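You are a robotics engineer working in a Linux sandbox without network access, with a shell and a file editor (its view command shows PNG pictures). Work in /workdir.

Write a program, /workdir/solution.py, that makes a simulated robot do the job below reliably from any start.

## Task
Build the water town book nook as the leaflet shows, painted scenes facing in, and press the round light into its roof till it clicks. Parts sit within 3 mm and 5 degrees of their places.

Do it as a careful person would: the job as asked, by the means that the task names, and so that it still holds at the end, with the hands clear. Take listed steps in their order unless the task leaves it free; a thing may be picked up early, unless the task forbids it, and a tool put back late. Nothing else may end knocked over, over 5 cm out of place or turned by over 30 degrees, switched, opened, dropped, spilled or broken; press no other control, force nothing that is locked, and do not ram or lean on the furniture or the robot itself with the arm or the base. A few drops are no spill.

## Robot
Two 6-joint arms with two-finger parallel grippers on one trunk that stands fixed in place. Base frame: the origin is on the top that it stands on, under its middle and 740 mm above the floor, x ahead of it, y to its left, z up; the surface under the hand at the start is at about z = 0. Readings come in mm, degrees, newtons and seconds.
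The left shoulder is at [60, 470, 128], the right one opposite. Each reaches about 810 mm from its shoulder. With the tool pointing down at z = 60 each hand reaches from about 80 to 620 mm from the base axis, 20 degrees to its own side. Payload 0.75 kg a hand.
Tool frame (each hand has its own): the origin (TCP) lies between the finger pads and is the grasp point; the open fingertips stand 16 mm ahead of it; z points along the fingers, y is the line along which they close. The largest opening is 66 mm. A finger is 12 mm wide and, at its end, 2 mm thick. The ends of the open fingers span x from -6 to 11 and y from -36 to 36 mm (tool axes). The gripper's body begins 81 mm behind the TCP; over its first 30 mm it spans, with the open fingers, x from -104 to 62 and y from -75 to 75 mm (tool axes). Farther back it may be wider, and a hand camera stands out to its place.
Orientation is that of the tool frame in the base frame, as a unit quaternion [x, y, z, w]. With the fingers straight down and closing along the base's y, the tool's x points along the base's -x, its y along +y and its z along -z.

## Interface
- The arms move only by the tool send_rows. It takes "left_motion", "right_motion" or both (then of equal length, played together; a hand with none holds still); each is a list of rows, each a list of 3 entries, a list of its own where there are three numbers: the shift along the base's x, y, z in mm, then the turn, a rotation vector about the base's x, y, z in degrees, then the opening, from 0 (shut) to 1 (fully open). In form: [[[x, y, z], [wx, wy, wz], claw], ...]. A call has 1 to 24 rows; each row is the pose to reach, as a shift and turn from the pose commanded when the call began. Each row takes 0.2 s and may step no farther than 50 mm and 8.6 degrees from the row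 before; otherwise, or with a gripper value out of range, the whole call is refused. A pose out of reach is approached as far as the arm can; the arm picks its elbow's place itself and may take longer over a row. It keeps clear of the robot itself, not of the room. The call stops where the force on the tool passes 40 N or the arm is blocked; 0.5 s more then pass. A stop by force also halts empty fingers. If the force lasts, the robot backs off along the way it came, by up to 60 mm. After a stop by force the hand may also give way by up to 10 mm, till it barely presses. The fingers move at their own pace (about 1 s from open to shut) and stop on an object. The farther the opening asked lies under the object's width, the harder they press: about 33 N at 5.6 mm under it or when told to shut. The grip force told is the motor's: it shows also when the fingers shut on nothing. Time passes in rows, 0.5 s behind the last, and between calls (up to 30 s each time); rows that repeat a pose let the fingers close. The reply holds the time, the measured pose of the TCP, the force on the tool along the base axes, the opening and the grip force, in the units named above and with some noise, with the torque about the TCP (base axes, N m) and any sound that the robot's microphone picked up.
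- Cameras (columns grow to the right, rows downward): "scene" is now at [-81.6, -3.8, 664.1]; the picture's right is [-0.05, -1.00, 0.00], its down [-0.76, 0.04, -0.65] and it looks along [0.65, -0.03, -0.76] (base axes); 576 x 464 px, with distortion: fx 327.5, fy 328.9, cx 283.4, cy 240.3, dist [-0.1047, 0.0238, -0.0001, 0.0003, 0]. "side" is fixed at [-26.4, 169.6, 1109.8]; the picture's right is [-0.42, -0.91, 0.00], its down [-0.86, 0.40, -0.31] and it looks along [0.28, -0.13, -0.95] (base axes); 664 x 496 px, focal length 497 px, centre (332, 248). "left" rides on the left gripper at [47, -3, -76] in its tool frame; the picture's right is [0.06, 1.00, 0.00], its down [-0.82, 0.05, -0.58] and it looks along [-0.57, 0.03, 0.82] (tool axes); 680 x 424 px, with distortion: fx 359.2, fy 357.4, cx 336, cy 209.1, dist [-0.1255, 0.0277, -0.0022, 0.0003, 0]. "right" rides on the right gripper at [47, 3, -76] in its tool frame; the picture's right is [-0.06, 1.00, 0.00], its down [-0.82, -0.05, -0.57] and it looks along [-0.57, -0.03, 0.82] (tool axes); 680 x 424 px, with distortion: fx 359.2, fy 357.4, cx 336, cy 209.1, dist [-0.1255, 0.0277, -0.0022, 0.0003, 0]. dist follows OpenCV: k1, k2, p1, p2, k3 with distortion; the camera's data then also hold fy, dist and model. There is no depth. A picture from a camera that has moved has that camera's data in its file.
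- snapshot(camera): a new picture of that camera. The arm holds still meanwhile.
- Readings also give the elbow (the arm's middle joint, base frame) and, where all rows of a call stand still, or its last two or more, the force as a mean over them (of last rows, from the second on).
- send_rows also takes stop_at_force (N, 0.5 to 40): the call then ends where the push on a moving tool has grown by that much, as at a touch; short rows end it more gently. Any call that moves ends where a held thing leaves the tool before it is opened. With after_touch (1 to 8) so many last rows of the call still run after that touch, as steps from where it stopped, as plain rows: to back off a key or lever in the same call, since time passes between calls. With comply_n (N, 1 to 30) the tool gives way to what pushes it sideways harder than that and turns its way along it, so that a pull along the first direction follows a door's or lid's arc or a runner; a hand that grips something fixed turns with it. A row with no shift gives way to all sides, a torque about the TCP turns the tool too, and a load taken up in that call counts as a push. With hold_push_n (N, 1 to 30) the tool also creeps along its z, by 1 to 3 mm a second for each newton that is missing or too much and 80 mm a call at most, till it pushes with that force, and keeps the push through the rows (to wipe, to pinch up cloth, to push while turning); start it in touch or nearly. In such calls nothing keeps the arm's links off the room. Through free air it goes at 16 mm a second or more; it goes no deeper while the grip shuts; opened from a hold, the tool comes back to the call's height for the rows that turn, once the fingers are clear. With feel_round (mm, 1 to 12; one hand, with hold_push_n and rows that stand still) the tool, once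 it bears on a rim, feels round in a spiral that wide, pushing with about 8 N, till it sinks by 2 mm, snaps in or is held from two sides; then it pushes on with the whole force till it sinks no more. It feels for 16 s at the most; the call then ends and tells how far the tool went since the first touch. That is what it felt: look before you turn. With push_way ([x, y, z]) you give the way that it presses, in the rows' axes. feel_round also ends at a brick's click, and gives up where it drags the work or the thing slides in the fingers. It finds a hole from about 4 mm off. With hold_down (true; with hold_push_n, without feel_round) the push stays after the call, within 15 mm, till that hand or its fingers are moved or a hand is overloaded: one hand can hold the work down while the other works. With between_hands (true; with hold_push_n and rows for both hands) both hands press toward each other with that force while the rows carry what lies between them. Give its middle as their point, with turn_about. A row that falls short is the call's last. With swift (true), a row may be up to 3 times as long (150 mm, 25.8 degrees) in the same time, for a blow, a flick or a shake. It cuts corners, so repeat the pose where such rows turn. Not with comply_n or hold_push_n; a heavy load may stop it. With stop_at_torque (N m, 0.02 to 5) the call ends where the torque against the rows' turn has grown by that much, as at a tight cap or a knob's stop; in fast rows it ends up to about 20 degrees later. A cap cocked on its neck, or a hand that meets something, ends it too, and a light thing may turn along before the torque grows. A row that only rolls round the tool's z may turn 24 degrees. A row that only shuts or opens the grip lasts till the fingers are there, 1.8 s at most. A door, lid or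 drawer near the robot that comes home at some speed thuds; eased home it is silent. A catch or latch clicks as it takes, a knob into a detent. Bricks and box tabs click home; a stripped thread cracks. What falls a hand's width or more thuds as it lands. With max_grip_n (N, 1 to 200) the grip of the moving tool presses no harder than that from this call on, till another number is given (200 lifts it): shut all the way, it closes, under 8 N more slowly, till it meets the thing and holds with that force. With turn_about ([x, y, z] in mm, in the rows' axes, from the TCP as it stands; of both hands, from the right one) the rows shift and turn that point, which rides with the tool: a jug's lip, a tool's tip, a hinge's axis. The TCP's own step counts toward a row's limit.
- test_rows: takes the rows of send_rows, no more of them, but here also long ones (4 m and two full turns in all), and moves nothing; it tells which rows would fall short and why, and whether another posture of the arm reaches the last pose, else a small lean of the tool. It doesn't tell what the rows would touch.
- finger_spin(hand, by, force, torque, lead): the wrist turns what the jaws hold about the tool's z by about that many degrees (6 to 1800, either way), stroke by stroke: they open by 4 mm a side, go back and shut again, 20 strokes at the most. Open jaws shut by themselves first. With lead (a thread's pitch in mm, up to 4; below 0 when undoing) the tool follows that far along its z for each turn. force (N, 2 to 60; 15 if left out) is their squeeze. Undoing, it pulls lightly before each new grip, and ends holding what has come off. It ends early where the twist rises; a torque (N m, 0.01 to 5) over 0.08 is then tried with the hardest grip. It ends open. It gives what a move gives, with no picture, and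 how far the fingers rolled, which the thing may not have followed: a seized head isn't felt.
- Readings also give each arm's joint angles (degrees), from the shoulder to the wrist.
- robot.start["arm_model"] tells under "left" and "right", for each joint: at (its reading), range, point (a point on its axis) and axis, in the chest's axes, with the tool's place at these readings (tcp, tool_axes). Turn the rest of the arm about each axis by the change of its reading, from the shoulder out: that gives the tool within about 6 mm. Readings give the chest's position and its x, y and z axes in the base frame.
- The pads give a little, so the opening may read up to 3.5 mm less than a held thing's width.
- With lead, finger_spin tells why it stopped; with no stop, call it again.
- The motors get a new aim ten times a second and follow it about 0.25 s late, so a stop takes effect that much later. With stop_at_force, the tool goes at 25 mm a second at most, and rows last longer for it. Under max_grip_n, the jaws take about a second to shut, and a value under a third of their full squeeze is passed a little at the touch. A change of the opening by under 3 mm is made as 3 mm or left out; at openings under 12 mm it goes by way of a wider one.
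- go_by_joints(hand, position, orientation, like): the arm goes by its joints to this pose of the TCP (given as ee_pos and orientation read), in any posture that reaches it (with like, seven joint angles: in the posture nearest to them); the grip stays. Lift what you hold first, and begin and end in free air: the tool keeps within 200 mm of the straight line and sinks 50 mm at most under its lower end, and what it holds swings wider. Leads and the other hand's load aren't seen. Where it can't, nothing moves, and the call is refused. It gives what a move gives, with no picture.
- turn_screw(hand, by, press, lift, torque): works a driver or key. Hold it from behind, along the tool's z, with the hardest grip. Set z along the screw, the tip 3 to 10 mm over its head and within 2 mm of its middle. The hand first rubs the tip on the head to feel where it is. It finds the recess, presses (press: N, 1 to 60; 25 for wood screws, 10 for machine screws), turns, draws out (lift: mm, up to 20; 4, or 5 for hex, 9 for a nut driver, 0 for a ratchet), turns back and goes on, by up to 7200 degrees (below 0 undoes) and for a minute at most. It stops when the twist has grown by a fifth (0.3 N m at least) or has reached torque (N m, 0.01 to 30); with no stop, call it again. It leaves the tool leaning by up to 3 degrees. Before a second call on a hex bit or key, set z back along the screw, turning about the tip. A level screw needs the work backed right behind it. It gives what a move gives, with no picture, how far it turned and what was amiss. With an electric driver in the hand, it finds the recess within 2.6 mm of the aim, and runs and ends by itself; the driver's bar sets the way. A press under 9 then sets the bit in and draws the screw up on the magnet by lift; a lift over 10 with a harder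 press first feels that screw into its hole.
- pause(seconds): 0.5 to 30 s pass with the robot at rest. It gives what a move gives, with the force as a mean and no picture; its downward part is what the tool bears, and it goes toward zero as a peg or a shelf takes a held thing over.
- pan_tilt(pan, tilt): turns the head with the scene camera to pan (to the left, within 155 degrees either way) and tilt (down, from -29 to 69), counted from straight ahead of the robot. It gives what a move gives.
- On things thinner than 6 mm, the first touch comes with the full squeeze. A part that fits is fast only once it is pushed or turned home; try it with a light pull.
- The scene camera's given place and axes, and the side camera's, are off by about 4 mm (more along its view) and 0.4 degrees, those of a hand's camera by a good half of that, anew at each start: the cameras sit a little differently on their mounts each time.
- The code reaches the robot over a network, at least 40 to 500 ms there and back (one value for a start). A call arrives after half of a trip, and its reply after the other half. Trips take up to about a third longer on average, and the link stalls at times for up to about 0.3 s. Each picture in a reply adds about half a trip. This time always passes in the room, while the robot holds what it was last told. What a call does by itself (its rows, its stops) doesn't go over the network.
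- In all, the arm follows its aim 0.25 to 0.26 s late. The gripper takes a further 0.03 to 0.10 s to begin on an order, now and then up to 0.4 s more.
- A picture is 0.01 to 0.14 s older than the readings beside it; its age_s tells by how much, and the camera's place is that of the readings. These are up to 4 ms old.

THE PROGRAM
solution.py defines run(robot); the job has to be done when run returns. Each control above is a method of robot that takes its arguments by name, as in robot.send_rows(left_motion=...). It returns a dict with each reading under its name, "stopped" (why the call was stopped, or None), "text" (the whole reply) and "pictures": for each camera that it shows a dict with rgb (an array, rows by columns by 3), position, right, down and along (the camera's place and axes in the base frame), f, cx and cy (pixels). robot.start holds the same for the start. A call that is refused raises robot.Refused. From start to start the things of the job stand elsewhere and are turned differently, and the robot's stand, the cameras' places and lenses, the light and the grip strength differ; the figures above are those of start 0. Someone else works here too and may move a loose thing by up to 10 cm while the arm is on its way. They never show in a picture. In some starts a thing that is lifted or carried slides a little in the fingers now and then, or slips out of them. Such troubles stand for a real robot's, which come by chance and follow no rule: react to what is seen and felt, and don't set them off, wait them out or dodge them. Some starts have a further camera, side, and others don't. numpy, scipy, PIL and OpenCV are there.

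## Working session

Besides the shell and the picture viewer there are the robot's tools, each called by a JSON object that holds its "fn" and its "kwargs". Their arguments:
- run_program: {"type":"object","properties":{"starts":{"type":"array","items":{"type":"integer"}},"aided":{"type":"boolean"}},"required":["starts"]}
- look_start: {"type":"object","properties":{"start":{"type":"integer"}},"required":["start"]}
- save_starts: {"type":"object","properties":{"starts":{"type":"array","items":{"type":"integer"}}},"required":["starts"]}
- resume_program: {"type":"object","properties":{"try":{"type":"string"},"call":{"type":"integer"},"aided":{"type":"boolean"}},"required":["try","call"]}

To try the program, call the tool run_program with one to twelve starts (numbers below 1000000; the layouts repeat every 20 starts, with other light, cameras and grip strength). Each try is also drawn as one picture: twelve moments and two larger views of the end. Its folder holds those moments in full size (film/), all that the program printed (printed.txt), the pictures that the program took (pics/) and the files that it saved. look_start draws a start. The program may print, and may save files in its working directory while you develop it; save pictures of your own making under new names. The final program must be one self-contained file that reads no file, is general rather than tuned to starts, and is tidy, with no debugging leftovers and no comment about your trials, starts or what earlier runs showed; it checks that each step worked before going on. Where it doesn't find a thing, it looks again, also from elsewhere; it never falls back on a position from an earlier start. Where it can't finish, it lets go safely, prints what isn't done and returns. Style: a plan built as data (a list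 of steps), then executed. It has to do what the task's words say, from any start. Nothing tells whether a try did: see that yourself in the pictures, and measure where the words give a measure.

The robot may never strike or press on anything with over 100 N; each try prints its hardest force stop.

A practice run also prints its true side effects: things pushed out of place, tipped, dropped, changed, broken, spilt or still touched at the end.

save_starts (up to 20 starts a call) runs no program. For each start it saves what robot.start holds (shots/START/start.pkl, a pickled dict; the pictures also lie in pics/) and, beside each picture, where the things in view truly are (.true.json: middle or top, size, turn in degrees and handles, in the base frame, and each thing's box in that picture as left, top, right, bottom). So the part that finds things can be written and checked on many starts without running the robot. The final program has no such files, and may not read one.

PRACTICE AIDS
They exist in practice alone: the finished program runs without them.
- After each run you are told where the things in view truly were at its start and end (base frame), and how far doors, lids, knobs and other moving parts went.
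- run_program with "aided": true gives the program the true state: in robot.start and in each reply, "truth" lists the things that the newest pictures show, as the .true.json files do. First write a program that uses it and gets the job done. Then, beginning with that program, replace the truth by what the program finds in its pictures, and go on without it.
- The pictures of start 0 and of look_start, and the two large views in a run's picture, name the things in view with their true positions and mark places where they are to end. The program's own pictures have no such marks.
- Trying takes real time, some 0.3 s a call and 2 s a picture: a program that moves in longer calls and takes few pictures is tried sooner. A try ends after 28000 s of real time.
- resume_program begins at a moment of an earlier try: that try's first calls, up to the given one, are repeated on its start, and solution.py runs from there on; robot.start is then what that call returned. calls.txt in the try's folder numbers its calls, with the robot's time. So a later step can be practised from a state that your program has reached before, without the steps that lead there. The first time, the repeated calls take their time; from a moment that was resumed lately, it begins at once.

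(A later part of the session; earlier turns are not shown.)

```bash
cd /workdir && cat src/a_geom.py src/b_kin.py src/c_shape.py
```

```text
"""Builds the water town book nook. Lengths are in mm, poses are 4 x 4 matrices."""
import contextlib
import functools
import itertools
from dataclasses import dataclass, field

import cv2
import numpy as np
from scipy.linalg import block_diag
from scipy.ndimage import maximum_filter
from scipy.sparse.csgraph import dijkstra
from scipy.spatial import ConvexHull
from scipy.spatial.transform import Rotation

DEG = np.pi / 180
HANDS = ("left", "right")
OTHER = {"left": "right", "right": "left"}
RNG = np.random.default_rng(1)


class Trouble(Exception):
    """A step did not work."""


class Stopped(Trouble):
    """A move ended early."""


# ------------------------------------------------------------------ poses

def frame(rotation=np.eye(3), position=(0, 0, 0)):
    pose = np.eye(4)
    pose[:3, :3] = rotation
    pose[:3, 3] = position
    return pose


def shift(x=0, y=0, z=0):
    return frame(position=(x, y, z))


def spin(axis, angle):
    """Rotation matrices about a coordinate axis, for one angle or an array of them (radians)."""
    i = "xyz".index(axis)
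    j, k = (i + 1) % 3, (i + 2) % 3
    matrix = np.zeros(np.shape(angle) + (3, 3))
    matrix[..., i, i] = 1
    matrix[..., j, j] = matrix[..., k, k] = np.cos(angle)
    matrix[..., k, j] = np.sin(angle)
    matrix[..., j, k] = -np.sin(angle)
    return matrix


def turn(axis, degrees):
    return frame(spin(axis, degrees * DEG))


def inv(pose):
    return frame(pose[:3, :3].T, -pose[:3, :3].T @ pose[:3, 3])


def apply(pose, points):
    return np.asarray(points) @ pose[:3, :3].T + pose[:3, 3]


def unit(vectors):
    return vectors / np.maximum(np.linalg.norm(vectors, axis=-1, keepdims=True), 1e-9)


def nudge(six):
    """The pose of a shift and a rotation vector."""
    return frame(cv2.Rodrigues(np.asarray(six[3:], float))[0], six[:3])


def as_six(pose):
    return np.r_[pose[:3, 3], Rotation.from_matrix(pose[:3, :3]).as_rotvec()]


def gap(a, b):
    """How far two poses lie apart, in mm and in degrees."""
    six = as_six(inv(a) @ b)
    return np.linalg.norm(six[:3]), np.linalg.norm(six[3:]) / DEG


def blend(a, b, share):
    return a @ nudge(share * as_six(inv(a) @ b))


def heading(pose):
    return np.arctan2(pose[1, 0] - pose[0, 1], pose[0, 0] + pose[1, 1]) / DEG


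# ------------------------------------------------------------------ the arms' kinematics

UPPER_ARM = np.array([60.0, 0, 300])
FOREARM, HAND_LENGTH = 300.0, 199.7
JOINT_LOW = np.array([-170, -95, 22, -168, 14, -168]) * DEG
JOINT_HIGH = np.array([170, 66, 165, 168, 121, 168]) * DEG
DOWN = turn("y", 180)


def chain(shoulder, joints):
    """Frames of upper arm, forearm, wrist link and tool, for an array of joint angles."""
    q = np.moveaxis(np.asarray(joints), -1, 0)
    upper = spin("z", q[0]) @ spin("y", q[1])
    fore = upper @ spin("y", q[2])
    link = fore @ spin("z", q[3]) @ spin("y", q[4])
    elbow = shoulder + upper @ UPPER_ARM
    wrist = elbow + FOREARM * fore[..., 2]
    tip = wrist + HAND_LENGTH * link[..., 2]
    poses = np.zeros((4,) + q[0].shape + (4, 4))
    poses[..., 3, 3] = 1
    for pose, rotation, position in zip(poses, (upper, fore, link, link @ spin("z", q[5])),
                                        (shoulder, elbow, wrist, tip)):
        pose[..., :3, :3] = rotation
        pose[..., :3, 3] = position
    return poses


def solve_joints(shoulder, tools):
    """Joint angles for an array of tool poses; the elbow is beyond its range where the wrist is out of reach."""
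    wrist = tools[..., :3, 3] - HAND_LENGTH * tools[..., :3, 2] - shoulder
    x, y, z = np.moveaxis(wrist, -1, 0)
    reach, upper = np.linalg.norm(wrist, axis=-1), np.linalg.norm(UPPER_ARM)
    slope = np.arctan2(np.hypot(x, y), z)
    rise = np.arccos(np.clip((upper**2 + reach**2 - FOREARM**2) / (2 * upper * reach), -1, 1))
    fall = np.arccos(np.clip((FOREARM**2 + reach**2 - upper**2) / (2 * FOREARM * reach), -1, 1))
    waist = np.arctan2(y, x)
    lift = slope - rise - np.arctan2(UPPER_ARM[0], UPPER_ARM[2])
    rest = np.swapaxes(spin("z", waist) @ spin("y", slope + fall), -1, -2) @ tools[..., :3, :3]
    return np.stack([waist, lift, slope + fall - lift,
                     np.arctan2(rest[..., 1, 2], rest[..., 0, 2]),
                     np.arccos(np.clip(rest[..., 2, 2], -1, 1)),
                     np.arctan2(rest[..., 2, 1], -rest[..., 2, 0])], axis=-1)


def joint_room(joints):
    """Degrees left to the nearest end of a joint's working range."""
    return np.minimum(joints - JOINT_LOW, JOINT_HIGH - joints).min(axis=-1) / DEG
# ------------------------------------------------------------------ shapes

def block(x, y, z):
    """Corners of a box. Each extent is a (from, to) pair, or a width about zero."""
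    spans = [s if np.ndim(s) else (-s / 2, s / 2) for s in (x, y, z)]
    return np.array(list(itertools.product(*spans)), float)


def circle(radius, z, sides=32, at=(0, 0)):
    angles = np.arange(sides) * 2 * np.pi / sides
    return np.c_[at[0] + radius * np.cos(angles), at[1] + radius * np.sin(angles), np.full(sides, z)]


def turned(profile, sides=32, at=(0, 0)):
    """Corners of a round body, from (radius, height) pairs."""
    return np.vstack([circle(radius, z, sides, at) for radius, z in profile])


def tapered(profile, at=(0, 0)):
    """Corners of a square body, from (width, height) pairs."""
    return np.vstack([block(width, width, (z, z)) for width, z in profile]) + (*at, 0)


def slab(outline, thickness):
    """Corners of a sheet that lies across the x axis, from (y, z) pairs."""
    return np.array([(x, y, z) for x in (-thickness / 2, thickness / 2) for y, z in outline], float)


def mirrored(outline):
    return list(outline) + [(-y, z) for y, z in reversed(outline)]


def rectangle(x, y, z):
    """Outline of a flat box, corner after corner."""
    corners = np.unique(block(x, y, z), axis=0)
    return corners[[0, 1, 3, 2]]


def hull_of(corners):
    """Face planes (normal, offset) and edges (two ends, two faces) of a convex body."""
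    hull = ConvexHull(corners)
    _, first, face = np.unique(np.round(hull.equations * (300, 300, 300, 10)), axis=0,
                               return_index=True, return_inverse=True)
    edges = [(*np.delete(simplex, k), face[i], face[j])
             for i, simplex in enumerate(hull.simplices) for k, j in enumerate(hull.neighbors[i])
             if face[i] < face[j]]
    return hull.equations[first], np.array(edges)


class Shape:
    """Convex solids, with points along all the edges that a camera may see.

    A solid is (corners, colour). A coat (facing, from height, colour) repaints the faces that look
    one way. A mark is a flat figure on a face: (outline, facing, colour inside, colour around).
    Solids of the vague colour hide what is behind them, but have no edges to look for.
    """

    def __init__(self, solids, marks=(), coats=(), spacing=2.0, vague=None):
        self.solids = [corners for corners, _ in solids]
        self.corners = np.vstack(self.solids)
        self.middle = (self.corners.min(0) + self.corners.max(0)) / 2
        self.half = self.corners.max(0) - self.middle
        self.radius = np.linalg.norm(self.corners - self.middle, axis=1).max()
        hulls = [hull_of(corners) for corners in self.solids]
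        self.planes = np.vstack([planes for planes, _ in hulls])
        self.starts = np.cumsum([0] + [len(planes) for planes, _ in hulls[:-1]])
        paints = np.array([PAINT[colour] for _, colour in solids])
        lines = [(corners[a], corners[b], planes[[f, g], :3], corners.mean(0), paints[[k, k]], k)
                 for k, (corners, (planes, edges)) in enumerate(zip(self.solids, hulls))
                 for a, b, f, g in edges if solids[k][1] != vague]
        lines += [(a, b, [facing, facing], outline.mean(0), [PAINT[inside], PAINT[around]], -1)
                  for outline, facing, inside, around in marks
                  for a, b in zip(outline, np.roll(outline, 1, axis=0))]
        a, b, faces, within, colours, owner = (np.array(column) for column in zip(*lines))
        length = np.linalg.norm(b - a, axis=1)
        count = np.ceil(length / spacing).astype(int)
        line = np.repeat(np.arange(len(a)), count)
        share = np.concatenate([(np.arange(n) + 0.5) / n for n in count])
        points = a[line] + share[:, None] * (b - a)[line]
        twins = (paints == colours[line, :1]) & (np.arange(len(solids)) != owner[line, None])
        seam = np.zeros(len(line), bool)
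        for one, two in (faces[line].swapaxes(0, 1), faces[line, ::-1].swapaxes(0, 1)):
            seam |= (((self.depths(points + 0.2 * one - 0.3 * two) < 0) & twins).any(1)
                     & (self.depths(points + 0.2 * one + 0.3 * two) > 0).all(1))
        keep = (~seam | (owner[line] < 0)) & (self.depths(points) > -0.3).all(1)
        line, self.points = line[keep], points[keep]
        self.along, self.length = unit(b - a)[line], (length / count)[line]
        self.faces, self.within, self.colours = faces[line], within[line], colours[line]
        self.marked = owner[line] < 0
        self.sharp = (self.faces[:, 0] * self.faces[:, 1]).sum(1) < 0.6
        self.widths = np.full(self.colours.shape, 1e6)
        for facing, height, colour in coats:
            covered = (self.points[:, 2] >= height) & ~self.marked
            coated = (self.faces @ facing > 0.99) & covered[:, None]
            self.colours[coated] = PAINT[colour]
            self.widths[coated[:, ::-1]] = np.ptp(self.corners @ facing)

    def depths(self, points):
        """How far each point lies outside each solid (below zero: inside)."""
        heights = points @ self.planes[:, :3].T + self.planes[:, 3]
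        return np.maximum.reduceat(heights, self.starts, axis=1)

    def distances(self, points, care):
        """At least how far each point is from the shape; coarse beyond the distances cared for."""
        distance = np.linalg.norm(np.maximum(np.abs(points - self.middle) - self.half, 0), axis=1)
        near = distance < care
        exact = self.depths(points[near]).min(1)
        distance[near] = np.where(exact < 0, exact, np.maximum(exact, distance[near]))
        return distance

    def hides(self, eye, points, swell=0.0):
        """Which points lie behind this shape, seen from the eye."""
        rays = points - eye
        towards = self.middle - eye
        nearest = np.clip(rays @ towards / (rays**2).sum(1), 0, 1)
        hidden = np.linalg.norm(nearest[:, None] * rays - towards, axis=1) < self.radius + swell + 1
        slope = (rays[hidden] @ self.planes[:, :3].T).astype(np.float32)
        slope[np.abs(slope) < 1e-6] = 1e-6
        cross = (swell - self.planes[:, 3] - self.planes[:, :3] @ eye).astype(np.float32) / slope
        enter = np.maximum.reduceat(np.where(slope < 0, cross, 0), self.starts, axis=1)
        leave = np.minimum.reduceat(np.where(slope > 0, cross, 1), self.starts, axis=1)
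        hidden[hidden] = (np.maximum(enter, 0) < np.minimum(leave, 1)).any(1)
        return hidden
```

```bash
cd /workdir && cat src/d_kit.py
```

```text
# ------------------------------------------------------------------ the kit

# Each paint as it looks lit and shaded, in a picture balanced on the plinth's paving.
PALETTE = {
    "any": ((255, 255, 255), (9, 9, 9)),
    "paving": ((185, 186, 180), (95, 96, 92)),
    "canal": ((85, 155, 190), (55, 105, 130)),
    "dark": ((75, 58, 48), (22, 16, 12)),
    "green": ((115, 174, 90), (45, 68, 35)),
    "red": ((200, 76, 66), (92, 27, 23)),
    "orange": ((175, 125, 80), (115, 80, 50)),
    "yellow": ((255, 225, 105), (165, 143, 65)),
    "hull": ((140, 102, 78), (52, 39, 29)),
    "slate": ((90, 92, 96), (30, 30, 30)),
    "ply": ((108, 88, 74), (48, 37, 28)),
    "birch": ((205, 180, 132), (112, 94, 64)),
    "pine": ((180, 145, 108), (80, 58, 35)),
    "tan": ((205, 172, 132), (72, 54, 36)),
    "gold": ((205, 168, 68), (85, 68, 28)),
    "leaf": ((112, 160, 80), (40, 68, 26)),
    "bark": ((95, 75, 62), (42, 31, 22)),
    "white": ((235, 235, 232), (95, 93, 86)),
    "grey": ((135, 140, 145), (80, 84, 88)),
    "night": ((52, 65, 98), (19, 22, 34)),
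    "stone": ((158, 160, 160), (80, 78, 72)),
    "lacquer": ((145, 52, 45), (58, 21, 17)),
    "beam": ((106, 84, 76), (48, 32, 25)),
    "roof": ((95, 99, 110), (30, 31, 35)),
    "ring": ((78, 80, 86), (15, 16, 19)),
    "board": ((160, 152, 132), (95, 90, 77)),
    "table": ((185, 160, 128), (112, 94, 72)),
    "finger": ((80, 80, 80), (14, 14, 14)),
    "jade": ((62, 105, 82), (30, 58, 44)),
    "brick": ((135, 95, 68), (48, 33, 23)),
    "plaster": ((184, 180, 171), (95, 93, 88)),
    "moon": ((195, 190, 145), (120, 115, 85)),
    "hill": ((40, 55, 62), (16, 21, 22)),
    "paper": ((215, 209, 200), (135, 130, 124)),
}
PAINT = {name: index for index, name in enumerate(PALETTE)}
COLOURS = np.array(list(PALETTE.values()), np.float32) / 255

UP, FRONT, BACK = np.array([(0, 0, 1), (-1, 0, 0), (1, 0, 0)])
BOARD_TOP, PLINTH_TOP, PEG, PANEL_TOP = 9, 31, 14, 150
HOLES = {"green": (47, 26), "red": (52, -27), "orange": (-40, 4), "yellow": (-46, -31)}
BRIDGE_X, END_SLOT, SIDE_SLOT = 4, 78, 50
END_CLIPS = [shift(155, y, BOARD_TOP - PLINTH_TOP) for y in (135, 285)]
WALL_CLIPS = [shift(x, y, BOARD_TOP - PLINTH_TOP) @ turn("z", 90) for x, y in ((30, 385), (40, -385))]


def plinth_shape():
    """The plinth. Its frame is the middle of its top, with x towards the far end of the canal."""
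    marks = []
    for side in (-1, 1):
        marks += [(rectangle(8.2, 76.6, 0) + (side * END_SLOT, 0, 0), UP, "dark", "any"),
                  (rectangle(121.2, 8.2, 0) + (0, side * SIDE_SLOT, 0), UP, "dark", "paving"),
                  (rectangle(11.25, 11.25, 0) + (BRIDGE_X, side * 30, 0), UP, "dark", "paving")]
    for colour, at in HOLES.items():
        marks += [(rectangle(11.25, 11.25, 0) + (*at, 0), UP, "dark", colour),
                  (circle(11.1, 0, 24, at), UP, colour, "any")]
    return Shape([(block(180, 124, (-22, 0)), "dark")], marks, [(UP, -1, "paving")], spacing=3)


def board_shape():
    """The board that the plinth is let into, with its holders, in the plinth's frame."""
    holders = [((22, 22, 12), at) for at in
               [(15, 135), (15, 205), (-65, 135), (-65, 205), (-70, -125), (-70, -185)]]
    for side in (-1, 1):
        holders += [((24, 6, 47), (20, -155 + 50 * side)),
                    ((22, 16, 18), (155, 135 + 26 * side)), ((22, 16, 18), (155, 285 + 26 * side)),
                    ((16, 22, 18), (30 + 42 * side, 385)), ((16, 22, 18), (40 + 42 * side, -385)),
                    ((30, 138, 6), (82 * side, 0))]
    top = BOARD_TOP - PLINTH_TOP
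    solids = [(block(x, y, (top, top + z)) + (*at, 0), "pine") for (x, y, z), at in holders]
    return Shape([(block((-110, 190), 840, (-PLINTH_TOP, top)), "board")] + solids, spacing=5)


def leaflet_shape(side=((0, 0), (0, 4), (148, 265), (152, 265), (193, 0))):
    """The leaflet on its stand; its frame is the middle of its lower edge."""
    return Shape([(np.array([(x, y, z) for x, z in side for y in (-210, 210)], float), "paper")], spacing=6)


def peg(colour="ply", at=(0, 0)):
    return tapered([(8, 0), (8, PEG)], at), colour


def pagoda_shape():
    solids = [peg(), (turned([(3.2, 87), (3.2, 93), (1, 100)], 12), "gold")]
    for tier in range(4):
        z, room, eave = PEG + 17.9 * tier, 24.2 - 3.3 * tier, 34.6 - 2.86 * tier
        ridge = (room - 3.3, z + 16.7) if tier < 3 else (7, 87)
        solids += [(tapered([(room, max(z - 1.2, PEG)), (room, z + 12.5)]), "lacquer"),
                   (tapered([(eave, z + 12.5), (eave, z + 13.3), ridge]), "slate")]
    return Shape(solids)


def tree_shape(**options):
    return Shape([peg("tan"), (turned([(8, PEG), (4.6, 19.2)], 16), "bark"),
                  (turned([(4.6, 19.2), (3.85, 48.5)], 16), "bark"),
                  (turned([(17, 48.5), (17.3, 80), (11.6, 90), (4.5, 96)], 24), "leaf")], **options)


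def bridge_shape():
    angles = np.radians([0, 22.5, 45, 67.5, 90])
    arch = np.c_[18 * np.cos(angles), PEG + 20 * np.sin(angles)]
    deck = np.c_[arch[:, 0], np.interp(arch[:, 0], (13, 40), (46, 28))]
    pieces = [[arch[0], (40, PEG), (40, 28), deck[0]]]
    pieces += [[*arch[k:k + 2], *deck[k:k + 2]] for k in range(4)]
    solids = [(slab(np.array(piece) * (side, 1), 20), "stone") for piece in pieces for side in (-1, 1)]
    return Shape(solids + [peg(at=(0, -30)), peg(at=(0, 30))])


def boat_shape():
    hull = np.vstack([block(44, 8, (PEG, 23)), block(20, 18, (PEG, 23))])
    canopy = slab(mirrored([(8, 23), (8, 30.2), (5.2, 35), (2, 37)]), 18)
    return Shape([peg(), (hull, "hull"), (canopy, "slate")])


def lamp_shape():
    tiers = [(12.8, PEG, 18.3, "slate"), (5.5, 18.3, 59.3, "slate"), (14, 59.3, 75, "gold"), (14.2, 75, 78, "slate")]
    return Shape([peg()] + [(block(width, width, (low, high)), colour) for width, low, high, colour in tiers])


def oval_on_face(width, height, z):
    return circle(0.5, -2.5, 40)[:, [2, 0, 1]] * (1, width, height) + (0, 0, z)


def box_on_face(width, height, z, y=0):
    return rectangle(0, width, height) + (-2.5, y, z)


def end_panel_shape(marks, coats):
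    """Sky or gate. A panel stands across the x axis, with its painted face towards -x."""
    solids = [(block(5, 73.5, (0, PEG)), "ply"), (block(5, 105, (PEG, 164)), "ply")]
    return Shape(solids, marks, coats + [(BACK, 0, "birch")], spacing=3)


def wall_shape(houses, back, windows):
    solids = [(block(5, 118, (0, PEG)), "ply"), (block(5, 150, (PEG, 152)), "ply")]
    top = np.array([(75, 152), (75, 164), (6.6, 164), (4.4, 161), (4.4, 152)])
    solids += [(slab(top * (side, 1), 5), "ply") for side in (-1, 1)]
    coats = [(FRONT, 0, "slate"), (FRONT, 25, houses), (FRONT, 125, "night"), (BACK, 0, back)]
    marks = [(box_on_face(21.5, 20.8, z, y), FRONT, "gold", "any")
             for y, z in zip(windows, (96.7, 116.7, 103.4, 45.8, 45.8, 45.8))]
    return Shape(solids, marks, coats, spacing=3)


def beam_shape():
    solids = [(block(8, 105, (32.3, 44)), "beam"), (slab(mirrored([(43, 26.4), (47, 32.3)]), 8), "beam")]
    lantern = [(3, 0), (7.5, 4.5), (7.5, 13.5), (3, 18)]
    return Shape(solids + [(turned(lantern, 16, (0, y)), "red") for y in (-26, 0, 26)])


def roof_shape():
    return Shape([(block(175, 119, (0, 14)), "roof"), (turned([(25, 14), (25, 28)]), "ring")],
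                 [(circle(20.5, 28), UP, "any", "ring")], spacing=3)


def light_shape():
    return Shape([(turned([(18, 0), (20, 2), (20, 24.3), (18.3, 26)]), "white")],
                 [(circle(9.1, 26), UP, "grey", "white")])


@dataclass
class Grip:
    """A way to take a part: the fingers close on a point, along the y axis turned by each of the turns."""
    point: tuple
    width: float
    turns: tuple = (90, 270)
    leans: tuple = tuple(range(0, 71, 10))
    reaches: tuple = (8,)
    penalty: float = 0.0

    def fills(self, opening):
        """Whether shut fingers that stand so far apart have the part between them."""
        return max(self.width - 5, 0.8) < opening < self.width + 3

    def poses(self):
        """The tool's poses in the part's frame, and what speaks against each."""
        return [(shift(*self.point) @ turn("z", about) @ turn("y", lean) @ DOWN @ turn("z", flip)
                 @ shift(-PAD_MIDDLE, 0, reach - FINGER_TIP), self.penalty + (self.reaches[0] - reach) / 4)
                for about in self.turns for lean in self.leans for flip in (0, 180) for reach in self.reaches
                if lean or not flip]


@dataclass(eq=False)
class Part:
    """A part of the kit: how it looks, where it belongs, and where it was last seen."""
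    name: str
    shape: Shape
    keys: tuple  # its main paints
    place: np.ndarray = None  # in the plinth's frame
    turns: tuple = (0,)  # turns about its upright axis that make no difference
    grips: tuple = ()
    rests: tuple = (np.eye(4),)  # the ways it may lie on the table
    tips: tuple = ((0, 0, 0),)  # the points that have to meet their holes
    depth: float = PEG
    aside: tuple = (0, 0)  # it comes down this far beside its place, clear of its neighbours
    sign: Shape = None  # the piece of it that has its main paints, if not all of it
    foot: Shape = None  # of a ragged round part: the trim piece that shows just how it stands and is turned
    clips: tuple = ()  # the board's clips that can hold it, in the plinth's frame
    sure: float = 0.53  # the share of its edges that have to show for it to count as found
    there: float = 0.47  # and for it to count as still there
    play: tuple = ((0.3, 0.4, 0.2), (0.2, 1, 0.2))  # how far it may be off when placed (own axes; mm, degrees)
    pose: np.ndarray = None
    state: str = "lost"  # or loose, held, placed

    @property
    def tip(self):
        return np.mean(self.tips, axis=0)

    @property
    def top(self):
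        """Its highest corners."""
        return self.shape.corners[self.shape.corners[:, 2] > self.shape.corners[:, 2].max() - 0.1]

    def goals(self, plinth):
        return [plinth.pose @ self.place @ turn("z", about) for about in self.turns]

    def goal_near(self, plinth, pose):
        """Its place, turned as nearly like a pose as may be."""
        goal = min(self.goals(plinth), key=lambda goal: gap(goal, pose)[1])
        return goal @ turn("z", heading(inv(goal) @ pose)) if len(self.turns) > 4 else goal

    def misses(self, pose, goal):
        """How far its tips lie from those at a goal."""
        return apply(pose, self.tips) - apply(goal, self.tips)

    def is_in(self, pose, goal):
        """Whether all its tips have entered their holes."""
        misses = self.misses(pose, goal)
        return misses[:, 2].max() < self.depth - 4 and np.abs(misses[:, :2]).max() < 4.5 and misses[:, 2].min() > -8

    def sits(self, pose, goal):
        """Whether it is home, and upright if it is a panel."""
        lean = (apply(inv(goal) @ pose, self.top)[:, 0] - self.top[:, 0]).mean() if self.clips else 0
        return max(np.abs(self.misses(pose, goal)).max(), abs(lean)) < 2.3 and gap(pose, goal)[1] < 9


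def kit():
    """The parts, by name."""
    def at(x, y, z=-PEG, about=0):
        return shift(x, y, z) @ turn("z", about)

    half, quarters, round_about = (0, 180), (0, 90, 180, 270), tuple(range(0, 360, 15))
    upright, steep = np.eye(4), tuple(range(0, 91, 10))
    end_grips = [Grip((0, y, 156), 5, reaches=(10,), penalty=abs(y) / 15) for y in (0, -15, 15)]
    wall_grips = [Grip((0, y, 152), 5, reaches=(12,), penalty=abs(y) / 15) for y in (0, -18, 18)]
    end_tips, wall_tips = [((0, -y, 0), (0, y, 0)) for y in (36, 59)]
    sky = end_panel_shape([(oval_on_face(37.4, 39, 118.5), FRONT, "moon", "night")],
                          [(FRONT, 0, "hill"), (FRONT, 50, "night")])
    gate = end_panel_shape([(oval_on_face(101.8, 114, 83.3), FRONT, "slate", "plaster"),
                            (oval_on_face(90, 102.6, 83.3), FRONT, "any", "slate"),
                            (box_on_face(42, 13, 145.8), FRONT, "dark", "plaster")],
                           [(FRONT, 0, "slate"), (FRONT, 23, "plaster")])
    green = wall_shape("plaster", "jade", (-49, -2.7, 53.8, -48.8, 0.7, 43.2))
    red = wall_shape("brick", "lacquer", (-53.3, 1.2, 41.3, -52, 1.3, 42))
    parts = [
        Part("plinth", plinth_shape(), ("canal",), np.eye(4), state="placed",
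             sign=Shape([(block(176, (-15, 19), (-4, 0)), "canal")])),
        Part("leaflet", leaflet_shape(), ("paper",), sign=leaflet_shape([(0, 0), (8, 0), (60, 108), (68, 108)]),
             sure=0.72),
        Part("tree", tree_shape(), ("leaf", "bark"), at(*HOLES["green"]), quarters,
             [Grip((0, 0, 66), 35, round_about, tuple(range(0, 131, 10)), (7, 3))],
             [turn("y", 90), upright], foot=tree_shape(spacing=1, vague="leaf"), there=0.26),
        Part("pagoda", pagoda_shape(), ("lacquer", "slate"), at(*HOLES["red"]), quarters,
             [Grip((0, 0, 80.5), 26, quarters, steep, (10,))], [upright, turn("y", 94.6)]),
        Part("bridge", bridge_shape(), ("stone",), at(BRIDGE_X, 0), half,
             [Grip((0, y, 41), 20, leans=steep, reaches=(6,), penalty=abs(y) / 8) for y in (0, -6, 6)],
             [upright, turn("y", 90)], ((0, -30, 0), (0, 30, 0))),
        Part("boat", boat_shape(), ("hull", "slate"), at(*HOLES["orange"]), half,
             [Grip((0, 0, 24), 18, half, reaches=(6,)), Grip((0, 0, 19), 44, leans=tuple(range(0, 91, 5)), reaches=(4, 2))],
             [upright, turn("x", 90)]),
        Part("lamp", lamp_shape(), ("gold", "slate"), at(*HOLES["yellow"]), quarters,
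             [Grip((0, 0, 68), 14, quarters, steep, (8, 4))], [upright, turn("y", 90)]),
        Part("sky", sky, ("night", "hill", "moon"), at(END_SLOT, 0), grips=end_grips, tips=end_tips, aside=(8, 0),
             clips=END_CLIPS),
        Part("green wall", green, ("plaster", "night", "gold", "jade"), at(0, SIDE_SLOT, about=90),
             grips=wall_grips, tips=wall_tips, aside=(-8, 8), clips=WALL_CLIPS),
        Part("red wall", red, ("brick", "night", "gold", "lacquer"), at(0, -SIDE_SLOT, about=-90),
             grips=wall_grips, tips=wall_tips, aside=(-8, -8), clips=WALL_CLIPS),
        Part("gate", gate, ("plaster", "slate"), at(-END_SLOT, 0), grips=end_grips,
             tips=end_tips, aside=(-10, 0), clips=END_CLIPS,
             sign=Shape([(block(5, 105, (PEG, 45)), "plaster"), (block(5, 105, (132, 164)), "plaster")])),
        Part("beam", beam_shape(), ("beam", "red"), at(0, 0, PANEL_TOP - 44), half,
             [Grip((0, 0, 37), 8, leans=steep)], [upright, turn("y", 96)],
             ((0, -50, 32), (0, 50, 32)), depth=12),
        Part("roof", roof_shape(), ("roof",), at(0, 0, PANEL_TOP - 10), half,
             [Grip((0, 0, 23), 50, round_about, reaches=(6, 3))],
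             tips=[(x, y, 0) for x in (-80, 80) for y in (-52, 52)], depth=10, play=((1.5, 1.5, 0.5), 0.4)),
        Part("light", light_shape(), ("white", "grey"), at(0, 0, PANEL_TOP + 4), tuple(range(0, 360, 45)),
             [Grip((0, 0, 22), 40, round_about, reaches=(5, 2))], [upright, turn("x", 90)]),
    ]
    return {part.name: part for part in parts}
```

```bash
cd /workdir && cat src/e_vision.py src/f_body.py src/g_room.py
```

```text
# ------------------------------------------------------------------ pictures

GRAZING = 0.12  # a face that is seen at a flatter slope than this hardly shows


def look_up(image, pixels):
    """Values of an image at an array of (column, row) places."""
    places = np.ascontiguousarray(pixels, np.float32).reshape(len(pixels), -1, 2)
    values = cv2.remap(image, places, None, cv2.INTER_LINEAR, borderMode=cv2.BORDER_CONSTANT)
    return values.reshape(pixels.shape[:-1] + image.shape[2:])


def likeness(seen, paints):
    """From 0 to 1: may these colours be those paints, somewhere between shaded and lit?"""
    lit, shaded = COLOURS[paints, 0], COLOURS[paints, 1]
    share = np.clip((seen.sum(-1) - shaded.sum(-1)) / (lit - shaded).sum(-1), 0, 1)
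    paint = shaded + share[..., None] * (lit - shaded)
    light = (seen * paint).sum(-1) / (paint * paint).sum(-1) + 1e-3
    tint = np.linalg.norm(seen - light[..., None] * paint, axis=-1) / (np.linalg.norm(seen, axis=-1) + 0.15)
    return np.where(paints == PAINT["any"], 1, 1 / (1 + (tint / 0.09) ** 2 + (np.log(light) / 0.4) ** 2) ** 2)


class Picture:
    """A picture with its lens distortion taken out, and the camera's pose as read."""

    def __init__(self, data, gain=(1, 1, 1)):
        height, width = data["rgb"].shape[:2]
        self.focal = float(data["f"])
        self.centre = np.array([data["cx"] + 36, data["cy"] + 20])
        self.size = np.array([width + 72, height + 40])
        lens = np.array([[self.focal, 0, data["cx"]], [0, data.get("fy", self.focal), data["cy"]], [0, 0, 1]])
        plain = np.array([[self.focal, 0, self.centre[0]], [0, self.focal, self.centre[1]], [0, 0, 1]])
        maps = cv2.initUndistortRectifyMap(lens, np.array(data.get("dist", np.zeros(5)), float), None,
                                           plain, tuple(self.size.tolist()), cv2.CV_32FC1)
        self.rgb = cv2.remap(np.ascontiguousarray(data["rgb"], np.uint8), *maps, cv2.INTER_CUBIC,
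                             borderMode=cv2.BORDER_REPLICATE)
        self.valid = ((maps[0] > 3) & (maps[0] < width - 4) & (maps[1] > 3) & (maps[1] < height - 4))
        self.valid[[0, -1]] = self.valid[:, [0, -1]] = False
        axes = np.array([data["right"], data["down"], data["along"]], float).T
        self.read = frame(Rotation.from_matrix(axes).as_matrix(), data["position"])
        self.balance(gain)

    def balance(self, gain):
        self.colours = cv2.GaussianBlur(self.rgb * (np.array(gain, np.float32) / 255), (0, 0), 0.8)

    def pixels(self, points):
        """Where points, given in the camera's frame, appear."""
        return self.focal * points[..., :2] / np.maximum(points[..., 2:], 1) + self.centre

    def shows(self, pixels):
        column, row = np.moveaxis(np.clip(np.rint(pixels), 0, self.size - 1).astype(int), -1, 0)
        return self.valid[row, column]


class Edges:
    """The edge points of a shape that a camera sees, with their normals in the picture."""

    def __init__(self, picture, shape, pose, screens=(), most=500):
        """pose leads from the shape to the camera; screens are (shape, pose, swell) in the way."""
        eye = inv(pose)[:3, 3]
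        facing = np.einsum("nj,nkj->nk", unit(eye - shape.points), shape.faces)
        front, back = facing.max(1), facing.min(1)
        index = np.flatnonzero(np.where(shape.marked, front > 0.2, (front > 0) & ((back <= 0) | shape.sharp)))
        points = apply(pose, shape.points[index])
        index = index[(points[:, 2] > 20) & picture.shows(picture.pixels(points))]
        thinning = max(1, round(len(index) / most / 1.5))
        index = index[::thinning]
        index = index[~shape.hides(eye, shape.points[index], -0.2)]
        for screen, screen_pose, swell in screens:
            into = inv(screen_pose)
            index = index[~screen.hides(into[:3, 3], apply(into @ pose, shape.points[index]), swell)]
        main, marked = facing[index].argmax(1), shape.marked[index]
        fold = (back[index] > 0) & ~marked
        self.points = apply(pose, shape.points[index])
        broad = shape.widths[index] * facing[index] * picture.focal / self.points[:, 2:] > 4
        grazed = shape.sharp[index, None] & (facing[index] > 0) & (facing[index] < GRAZING)
        colours = np.where(broad & ~grazed, shape.colours[index], PAINT["any"])
        self.inside = np.choose(main, colours.T)
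        self.outside = np.where(marked | fold, np.choose(1 - main, colours.T), PAINT["any"])
        self.crease = fold & (shape.colours[index, 0] == shape.colours[index, 1]) | grazed.any(1)
        self.pixels = picture.pixels(self.points)
        run = picture.pixels(self.points + 0.1 * shape.along[index] @ pose[:3, :3].T) - self.pixels
        normals = unit(run[:, ::-1] * (1, -1))
        within = np.where(fold[:, None], shape.points[index] - shape.faces[index, 1 - main], shape.within[index])
        inward = picture.pixels(apply(pose, within)) - self.pixels
        self.normals = normals * np.where((inward * normals).sum(1) > 0, -1, 1)[:, None]
        self.weight = (np.minimum(10 * np.linalg.norm(run, axis=1) * shape.length[index] * thinning, 12)
                       * np.where(self.crease, 0.35, 1))
        x, y, z = self.points.T
        self.lever = picture.focal / z[:, None] * np.c_[
            self.normals, -(self.normals[:, 0] * x + self.normals[:, 1] * y) / z]

    def __len__(self):
        return len(self.points)

    def evidence(self, picture, reach):
        """Along each normal: the offsets of the steps in colour, and how well each suits this edge."""
        steps = np.arange(-reach - 3, reach + 4)
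        places = self.pixels[:, None] + steps[:, None] * self.normals[:, None]
        side = 1.2 * self.normals[:, None, ::-1] * (1, -1)
        before, after = look_up(picture.colours, places - side), look_up(picture.colours, places + side)
        seen = (before + after + look_up(picture.colours, places)) / 3
        slope = np.linalg.norm(seen[:, 2:] - seen[:, :-2], axis=-1)
        low, here, high = slope[:, 1:-3], slope[:, 2:-2], slope[:, 3:-1]
        askew = np.linalg.norm(after - before, axis=-1)[:, 3:-3]
        inner, outer = (seen[:, :-6] + seen[:, 1:-5]) / 2, (seen[:, 6:] + seen[:, 5:-1]) / 2
        floor = 0.02 + 0.025 * np.linalg.norm(inner + outer, axis=-1)
        strength = here**2 / (here**2 + floor**2 + 3 * askew**2) * ((here >= low) & (here > high))
        strength *= 0.03 + 0.97 * likeness(inner, self.inside[:, None])
        strength *= 0.03 + 0.97 * likeness(outer, self.outside[:, None])
        strength *= picture.shows(places[:, 3:-3])
        offsets = steps[3:-3] + np.clip(0.5 * (high - low) / np.maximum(2 * here - low - high, 1e-6), -0.5, 0.5)
        best = np.argsort(-strength, axis=1)[:, :5]
        return np.take_along_axis(offsets, best, 1), np.take_along_axis(strength, best, 1)


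# ------------------------------------------------------------------ fitting shapes to pictures

class Unknown:
    """A pose to be found, with a first guess and how far that may be off (own axes; mm, degrees)."""

    def __init__(self, pose, mm=None, degrees=None, spread=None):
        self.pose, self.guess = pose.copy(), pose.copy()
        if spread is None:
            spread = np.diag(np.r_[np.broadcast_to(mm, 3), np.broadcast_to(degrees, 3) * DEG] ** 2)
        self.doubt = self.spread = spread


def links_of(links):
    """The pose at the end of a row of poses, and the pose of each unknown among them."""
    pose, places = np.eye(4), []
    for link in links:
        pose = pose @ (link.pose if isinstance(link, Unknown) else link)
        if isinstance(link, Unknown):
            places.append((link, pose))
    return pose, places


def slopes_of(links, points, ways, unknowns):
    """How far points that ride on a row of poses go along given ways, as the unknowns change."""
    slopes = np.zeros((len(points), len(unknowns), 6))
    for unknown, pose in links_of(links)[1]:
        if unknown in unknowns:
            slopes[:, unknowns.index(unknown)] += np.c_[
                ways @ pose[:3, :3], np.cross(points - pose[:3, 3], ways) @ pose[:3, :3]]
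    return slopes.reshape(len(points), 6 * len(unknowns))


def firmness_of(unknowns):
    return block_diag(*(np.linalg.inv(unknown.doubt) for unknown in unknowns))


@dataclass
class Sight:
    """One shape in one picture. Camera, shape and screens each lie at the end of a row of poses."""
    picture: Picture
    camera: list
    shape: Shape
    links: list
    screens: list = field(default_factory=list)
    match: float = 0.0
    length: float = 0.0

    def edges(self, most=500):
        back = inv(links_of(self.camera)[0])
        screens = [(shape, back @ links_of(links)[0], swell) for shape, links, swell in self.screens]
        return Edges(self.picture, self.shape, back @ links_of(self.links)[0], screens, most)

    def slopes(self, edges, unknowns):
        """How each edge point moves along its normal as the unknowns change."""
        camera = links_of(self.camera)[0]
        points, ways = apply(camera, edges.points), edges.lever @ camera[:3, :3].T
        return slopes_of(self.links, points, ways, unknowns) - slopes_of(self.camera, points, ways, unknowns)

    def firmness(self, unknowns):
        """What this sight can be expected to tell of the unknowns."""
        edges = self.edges(120)
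        slopes = self.slopes(edges, unknowns)
        return slopes.T @ (slopes * (edges.weight * ~edges.crease)[:, None]) / 16


def fit(sights, unknowns, reaches=(10, 4, 3)):
    """Moves the unknowns till the shapes' edges lie on those of the pictures. Returns how much speaks for the result."""
    size, firmness = 6 * len(unknowns), firmness_of(unknowns)
    for reach in reaches:
        found = [(sight, sight.edges()) for sight in sights]
        for sight in sights:
            sight.match = sight.length = 0.0
        found = [(sight, edges) for sight, edges in found if len(edges)]
        if not found:
            return 0.0
        slopes = np.vstack([sight.slopes(edges, unknowns) for sight, edges in found])
        weight = np.concatenate([edges.weight for _, edges in found]) / 8
        offsets, strength = map(np.vstack, zip(*(edges.evidence(sight.picture, reach) for sight, edges in found)))
        drift = np.concatenate([as_six(inv(unknown.guess) @ unknown.pose) for unknown in unknowns])

        def settle(change, widths):
            for width in widths:
                miss = offsets - (slopes @ change)[:, None]
                chance = strength * np.exp(-0.5 * (miss / width) ** 2)
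                total = chance.sum(1)
                trust = weight * total / (total + 0.12) / (0.25 + 0.5 * width**2)
                pull = (chance * miss).sum(1) / (total + 1e-9)
                normal = slopes.T @ (trust[:, None] * slopes) + firmness
                change = change + np.linalg.solve(normal, slopes.T @ (trust * pull) - firmness @ (drift + change))
            close = (strength * np.exp(-0.5 * (offsets - (slopes @ change)[:, None]) ** 2)).max(1)
            worth = 3 * weight @ close - 0.5 * (drift + change) @ firmness @ (drift + change)
            return worth, change, normal, close

        trials = [settle(np.zeros(size), np.geomspace(reach / 2.5, 0.9, 8))]
        if reach > 5:
            scatter = np.linalg.inv(firmness + slopes.T @ slopes / len(slopes) * 8 / reach**2)
            starts = RNG.multivariate_normal(np.zeros(size), scatter, 300, method="eigh")
            some = slice(None, None, max(1, len(slopes) // 250))
            miss = offsets[some] - (starts @ slopes[some].T)[..., None]
            promise = (strength[some] / (1 + (miss / 2) ** 2)).max(-1) @ weight[some]
            trials += [settle(starts[k], np.geomspace(2.2, 0.9, 7)) for k in np.argsort(-promise)[:6]]
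        _, change, normal, close = max(trials, key=lambda trial: trial[0])
        spread = np.linalg.inv(normal)
        for k, unknown in enumerate(unknowns):
            unknown.pose = unknown.pose @ nudge(change[6 * k:6 * k + 6])
            unknown.spread = spread[6 * k:6 * k + 6, 6 * k:6 * k + 6]
        for (sight, edges), part in zip(found, np.split(close, np.cumsum([len(e) for _, e in found])[:-1])):
            counted = edges.weight * ~edges.crease
            sight.length = counted.sum()
            sight.match = counted @ np.minimum(part / 0.5, 1) / max(sight.length, 1e-9)
    return weight @ (close - 0.25)


def match_of(sights):
    """The share of the edges that were found, in all these sights."""
    return sum(sight.match * sight.length for sight in sights) / (sum(sight.length for sight in sights) + 30)


def slide(sight, span, stride=2):
    """Searches the picture around a sight for its outline: (agreement, shift in pixels)."""
    edges = sight.edges(90)
    if len(edges) < 8:
        return 0.0, np.zeros(2)
    steps = np.arange(-span, span + 1, stride)
    shifts = np.stack(np.meshgrid(steps, steps), -1).reshape(-1, 2)
    keep = ~edges.crease
    places = edges.pixels[keep, None] + shifts
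    across = (1 + 0.8 * stride) * edges.normals[keep, None]
    inner, outer = look_up(sight.picture.colours, places - across), look_up(sight.picture.colours, places + across)
    step = ((inner - outer) ** 2).sum(-1)
    agree = (0.25 + 0.75 * step / (step + 0.01)) * likeness(inner, edges.inside[keep, None])
    agree *= likeness(outer, edges.outside[keep, None])
    score = edges.weight[keep] @ agree / edges.weight[keep].sum()
    return score.max(), shifts[score.argmax()].astype(float)


# ------------------------------------------------------------------ the robot's body

FULL_OPENING, FINGER_TIP, PAD_MIDDLE = 66, 16, 2.7
FINGER = np.array([(16, -2.4, 7.8, 0, 2), (-60, -23.2, 25.5, 4, 26)])  # z, then from and to in x and y
PALM = Shape([(block((-26, 30), 150, (-113, -81)), "finger"), (block(60, 62, (-215, -113)), "finger"),
              (block((-104, -26), 48, (-138, -92)), "finger"), (block((30, 62), 22, (-100, -64)), "finger")], spacing=50)
FOREARM_SHAPE = Shape([(block(56, 84, (-30, FOREARM + 20)), "finger")], spacing=50)
UPPER_ARM_SHAPE = Shape([(block((-30, 30), 90, (0, 300)), "finger"), (block((-30, 85), 90, (270, 330)), "finger")],
                        spacing=50)
FOOT = Shape([(turned([(105, -128), (105, -105), (70, -55), (70, 25)], 12), "finger")], spacing=50)
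MAST = Shape([(turned([(62, 0), (62, 60), (45, 90)], 12, (-10, 0)), "finger"),
              (block((-130, 25), 70, (0, 600)), "finger")], spacing=50)
PALM_BALLS = np.array([(x, y, -97, 22) for x in (-10, 14) for y in (-58, -29, 0, 29, 58)]
                      + [(-82, 0, -112, 34), (-48, 0, -125, 28), (47, 0, -82, 20)]
                      + [(0, 0, z, 42) for z in (-135, -168, -200)], float)
FOREARM_BALLS = np.array([(0, 0, z, 45) for z in range(0, 280, 45)], float)


@functools.cache
def finger_shape(opening):
    """Both fingers, at an opening in whole millimetres."""
    base = (-81, -23.2, 20, 4, 26)
    shape = Shape([(np.vstack([block((back, front), side * (opening / 2 + np.array([inner, outer])), (z, z))
                               for z, back, front, inner, outer in [*FINGER, base]]), "finger")
                   for side in (-1, 1)], spacing=3)
    shape.sharp[:] = False
    return shape


@functools.cache
def finger_balls(opening):
    """Balls (centre, radius) that fill the fingers, in the tool's frame."""
    balls = []
    for z in (15, 12, 8, 3, -3, -10, -18, -28, -40, -54, -70):
        back, front, inner, outer = (np.interp(z, FINGER[::-1, 0], FINGER[::-1, k]) for k in range(1, 5))
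        radius = (outer - inner) / 2
        balls += [(x, side * (opening / 2 + inner + radius), z, radius * 1.1)
                  for x in np.linspace(back + 0.7 * radius, front - 0.7 * radius, 3) for side in (-1, 1)]
    return np.array(balls)


@functools.cache
def cover(shape):
    """Points all over a shape."""
    axes = [np.linspace(-half, half, 1 + 2 * int(np.ceil(half / 14))) for half in shape.half]
    grid = np.stack(np.meshgrid(*axes), -1).reshape(-1, 3) + shape.middle
    points = np.vstack([shape.points, grid[shape.depths(grid).min(1) < 0.1]])
    points = points[np.argsort(-np.linalg.norm(points - shape.middle, axis=1))]
    return points[np.unique(np.round(points / 9), axis=0, return_index=True)[1]]


def load_balls(shape, hold):
    """Balls that cover a held shape; hold is its pose in the tool's frame."""
    return np.c_[apply(hold, cover(shape)), np.ones(len(cover(shape)))]


# ------------------------------------------------------------------ the room and ways through it

TABLE = ((40, 770), (-640, 640))
LEVERS = np.array([620, 560, 480, 230, 280, 140])  # how far a joint's turn moves the hand, at most
SAFE_HEIGHT = 125
WALL = Shape([(block((TABLE[0][1] + 20, 1200), 2400, (0, 1200)), "any")], spacing=500)
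UNSEEN_TALL = Shape([(block((170, 900), 1300, (0, 178)), "any"), (block((540, 900), 1300, (0, 270)), "any")],
                    spacing=500)
UNSEEN_LOW = Shape([(block((130, 900), 1300, (0, 100)), "any")], spacing=500)


class Room:
    """All that is known to stand on the table."""

    def __init__(self):
        self.parts = kit()
        self.plinth = self.parts["plinth"]
        self.board = board_shape()
        self.arms = {}
        self.searching, self.clicked = True, False

    def take_in(self, reply):
        for arm in self.arms.values():
            arm.take_in(reply)
        self.clicked |= any(sound in str(reply.get("heard")) for sound in ("snap", "click"))

    def things(self, without=()):
        """(shape, pose) of the board and of each part that is not in a hand."""
        things = [(part.shape, part.pose) for part in self.parts.values()
                  if part.pose is not None and part.state != "held" and part not in without]
        return things + [(self.board, self.plinth.pose)] * (self.plinth.pose is not None)

    def obstacles(self, arm, without=()):
        missing = [part.shape.half[2] for part in self.parts.values() if part.pose is None and part not in without]
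        unseen = [UNSEEN_TALL if max(missing) > 60 else UNSEEN_LOW] if missing and self.searching else []
        fixed = [(shape, np.eye(4)) for shape in [WALL, MAST] + unseen]
        feet = [(FOOT, shift(*shoulder)) for shoulder in SHOULDERS.values()]
        return self.things(without) + fixed + feet + arm.other.body()

    def floor(self, points):
        """The height of the plinth, the board or the table under some points."""
        if self.plinth.pose is None:
            return np.full(np.shape(points)[:-1], BOARD_TOP)
        local = apply(inv(self.plinth.pose), points)
        over = [(np.abs(local - shape.middle) < shape.half)[..., :2].all(-1) for shape in (self.plinth.shape, self.board)]
        return np.select(over, (PLINTH_TOP, BOARD_TOP))

    def put_down(self, shape, pose):
        """The pose moved up or down till the shape touches what is under it."""
        corners = apply(pose, shape.corners)
        return shift(z=(self.floor(corners) - corners[:, 2]).max()) @ pose


def clearance(obstacles, centres, radii, care=30):
    """For each set of balls, the least distance to the table and the obstacles, up to care."""
    points, radii = centres.reshape(-1, 3), np.tile(radii, len(centres))
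    room = np.minimum(points[:, 2] - radii, care)
    if len(points):
        low, high = (points - radii[:, None]).min(0) - care, (points + radii[:, None]).max(0) + care
        for shape, pose in obstacles:
            middle, half = apply(pose, shape.middle), np.abs(pose[:3, :3]) @ shape.half
            if (middle + half > low).all() and (middle - half < high).all():
                room = np.minimum(room, shape.distances(apply(inv(pose), points), radii + room) - radii)
    return room.reshape(centres.shape[:2]).min(1, initial=care)


def carry(poses, balls):
    """The centres of balls that ride on each of some poses."""
    return balls[:, :3] @ poses[:, :3, :3].swapaxes(1, 2) + poses[:, None, :3, 3]


def straight(start, end, step):
    """Joint angles from one posture to another, so that the hand moves by about a step at most."""
    count = int(np.linalg.norm((end - start) * LEVERS) / step) + 1
    return np.linspace(start, end, count + 1)


def route(arm, goal, margin):
    """Postures that lead the arm to the goal, clear of everything and high where it can; or None."""
    obstacles, ends = arm.room.obstacles(arm), np.array([arm.joints, goal])
    at_ends = np.minimum(arm.clearance(ends, obstacles, care=margin), margin) - 1.5

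    def needed(joints):
        away = np.linalg.norm((joints[:, None] - ends) * LEVERS, axis=-1)
        return np.minimum((at_ends + 0.12 * np.maximum(away - 15, 0)).min(1), margin - 0.1)

    def lifted(tool):
        inward = unit((arm.shoulder - tool[:3, 3]) * (1, 1, 0))
        return [shift(*(up * UP + back * way)) @ tool for up in (0, 35, 80, 140, 210)
                for back, way in ((0, inward), (60, -tool[:3, 2]), (70, inward), (160, inward)) if up or back]

    nodes = np.vstack([ends, arm.solve(np.array([pose for tool in arm.tool(ends) for pose in lifted(tool)]))])
    for count in (25, 120, 300):
        share = RNG.uniform(size=(count, 1))
        spare = share * ends[0] + (1 - share) * ends[1] + RNG.normal(size=(count, 6)) * count**0.5 * 2 * DEG
        spare[:, 1] -= RNG.uniform(0, 40, count) * DEG
        nodes = np.vstack([nodes, spare])
        usable = joint_room(nodes) > 0
        usable[usable] = arm.clearance(nodes[usable], obstacles, care=margin) > needed(nodes[usable])
        usable[:2] = True
        nodes = nodes[usable]
        lowest = arm.lowest(nodes)
        places = arm.tool(nodes)[:, :2, 3]
        sweep = np.linalg.norm(places[:, None] - places, axis=-1) + 80 * np.abs(nodes[:, None] - nodes)[..., 3:].sum(-1)
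        cost = (70 + np.linalg.norm((nodes[:, None] - nodes) * LEVERS, axis=-1)
                + sweep * np.maximum(SAFE_HEIGHT - np.minimum(lowest[:, None], lowest), 0) / 20)
        free = set()
        for _ in range(2 * count):
            lengths, before = dijkstra(cost, indices=1, return_predecessors=True)
            if np.isinf(lengths[0]):
                break
            way = [0]
            while way[-1] != 1:
                way.append(before[way[-1]])
            for a, b in zip(way, way[1:]):
                steps = straight(nodes[a], nodes[b], 0.7 * margin)
                if (a, b) not in free and (arm.clearance(steps, obstacles, care=margin) < needed(steps)).any():
                    cost[a, b] = cost[b, a] = np.inf
                    break
                free.add((a, b))
            else:
                return nodes[way]
    return None
```

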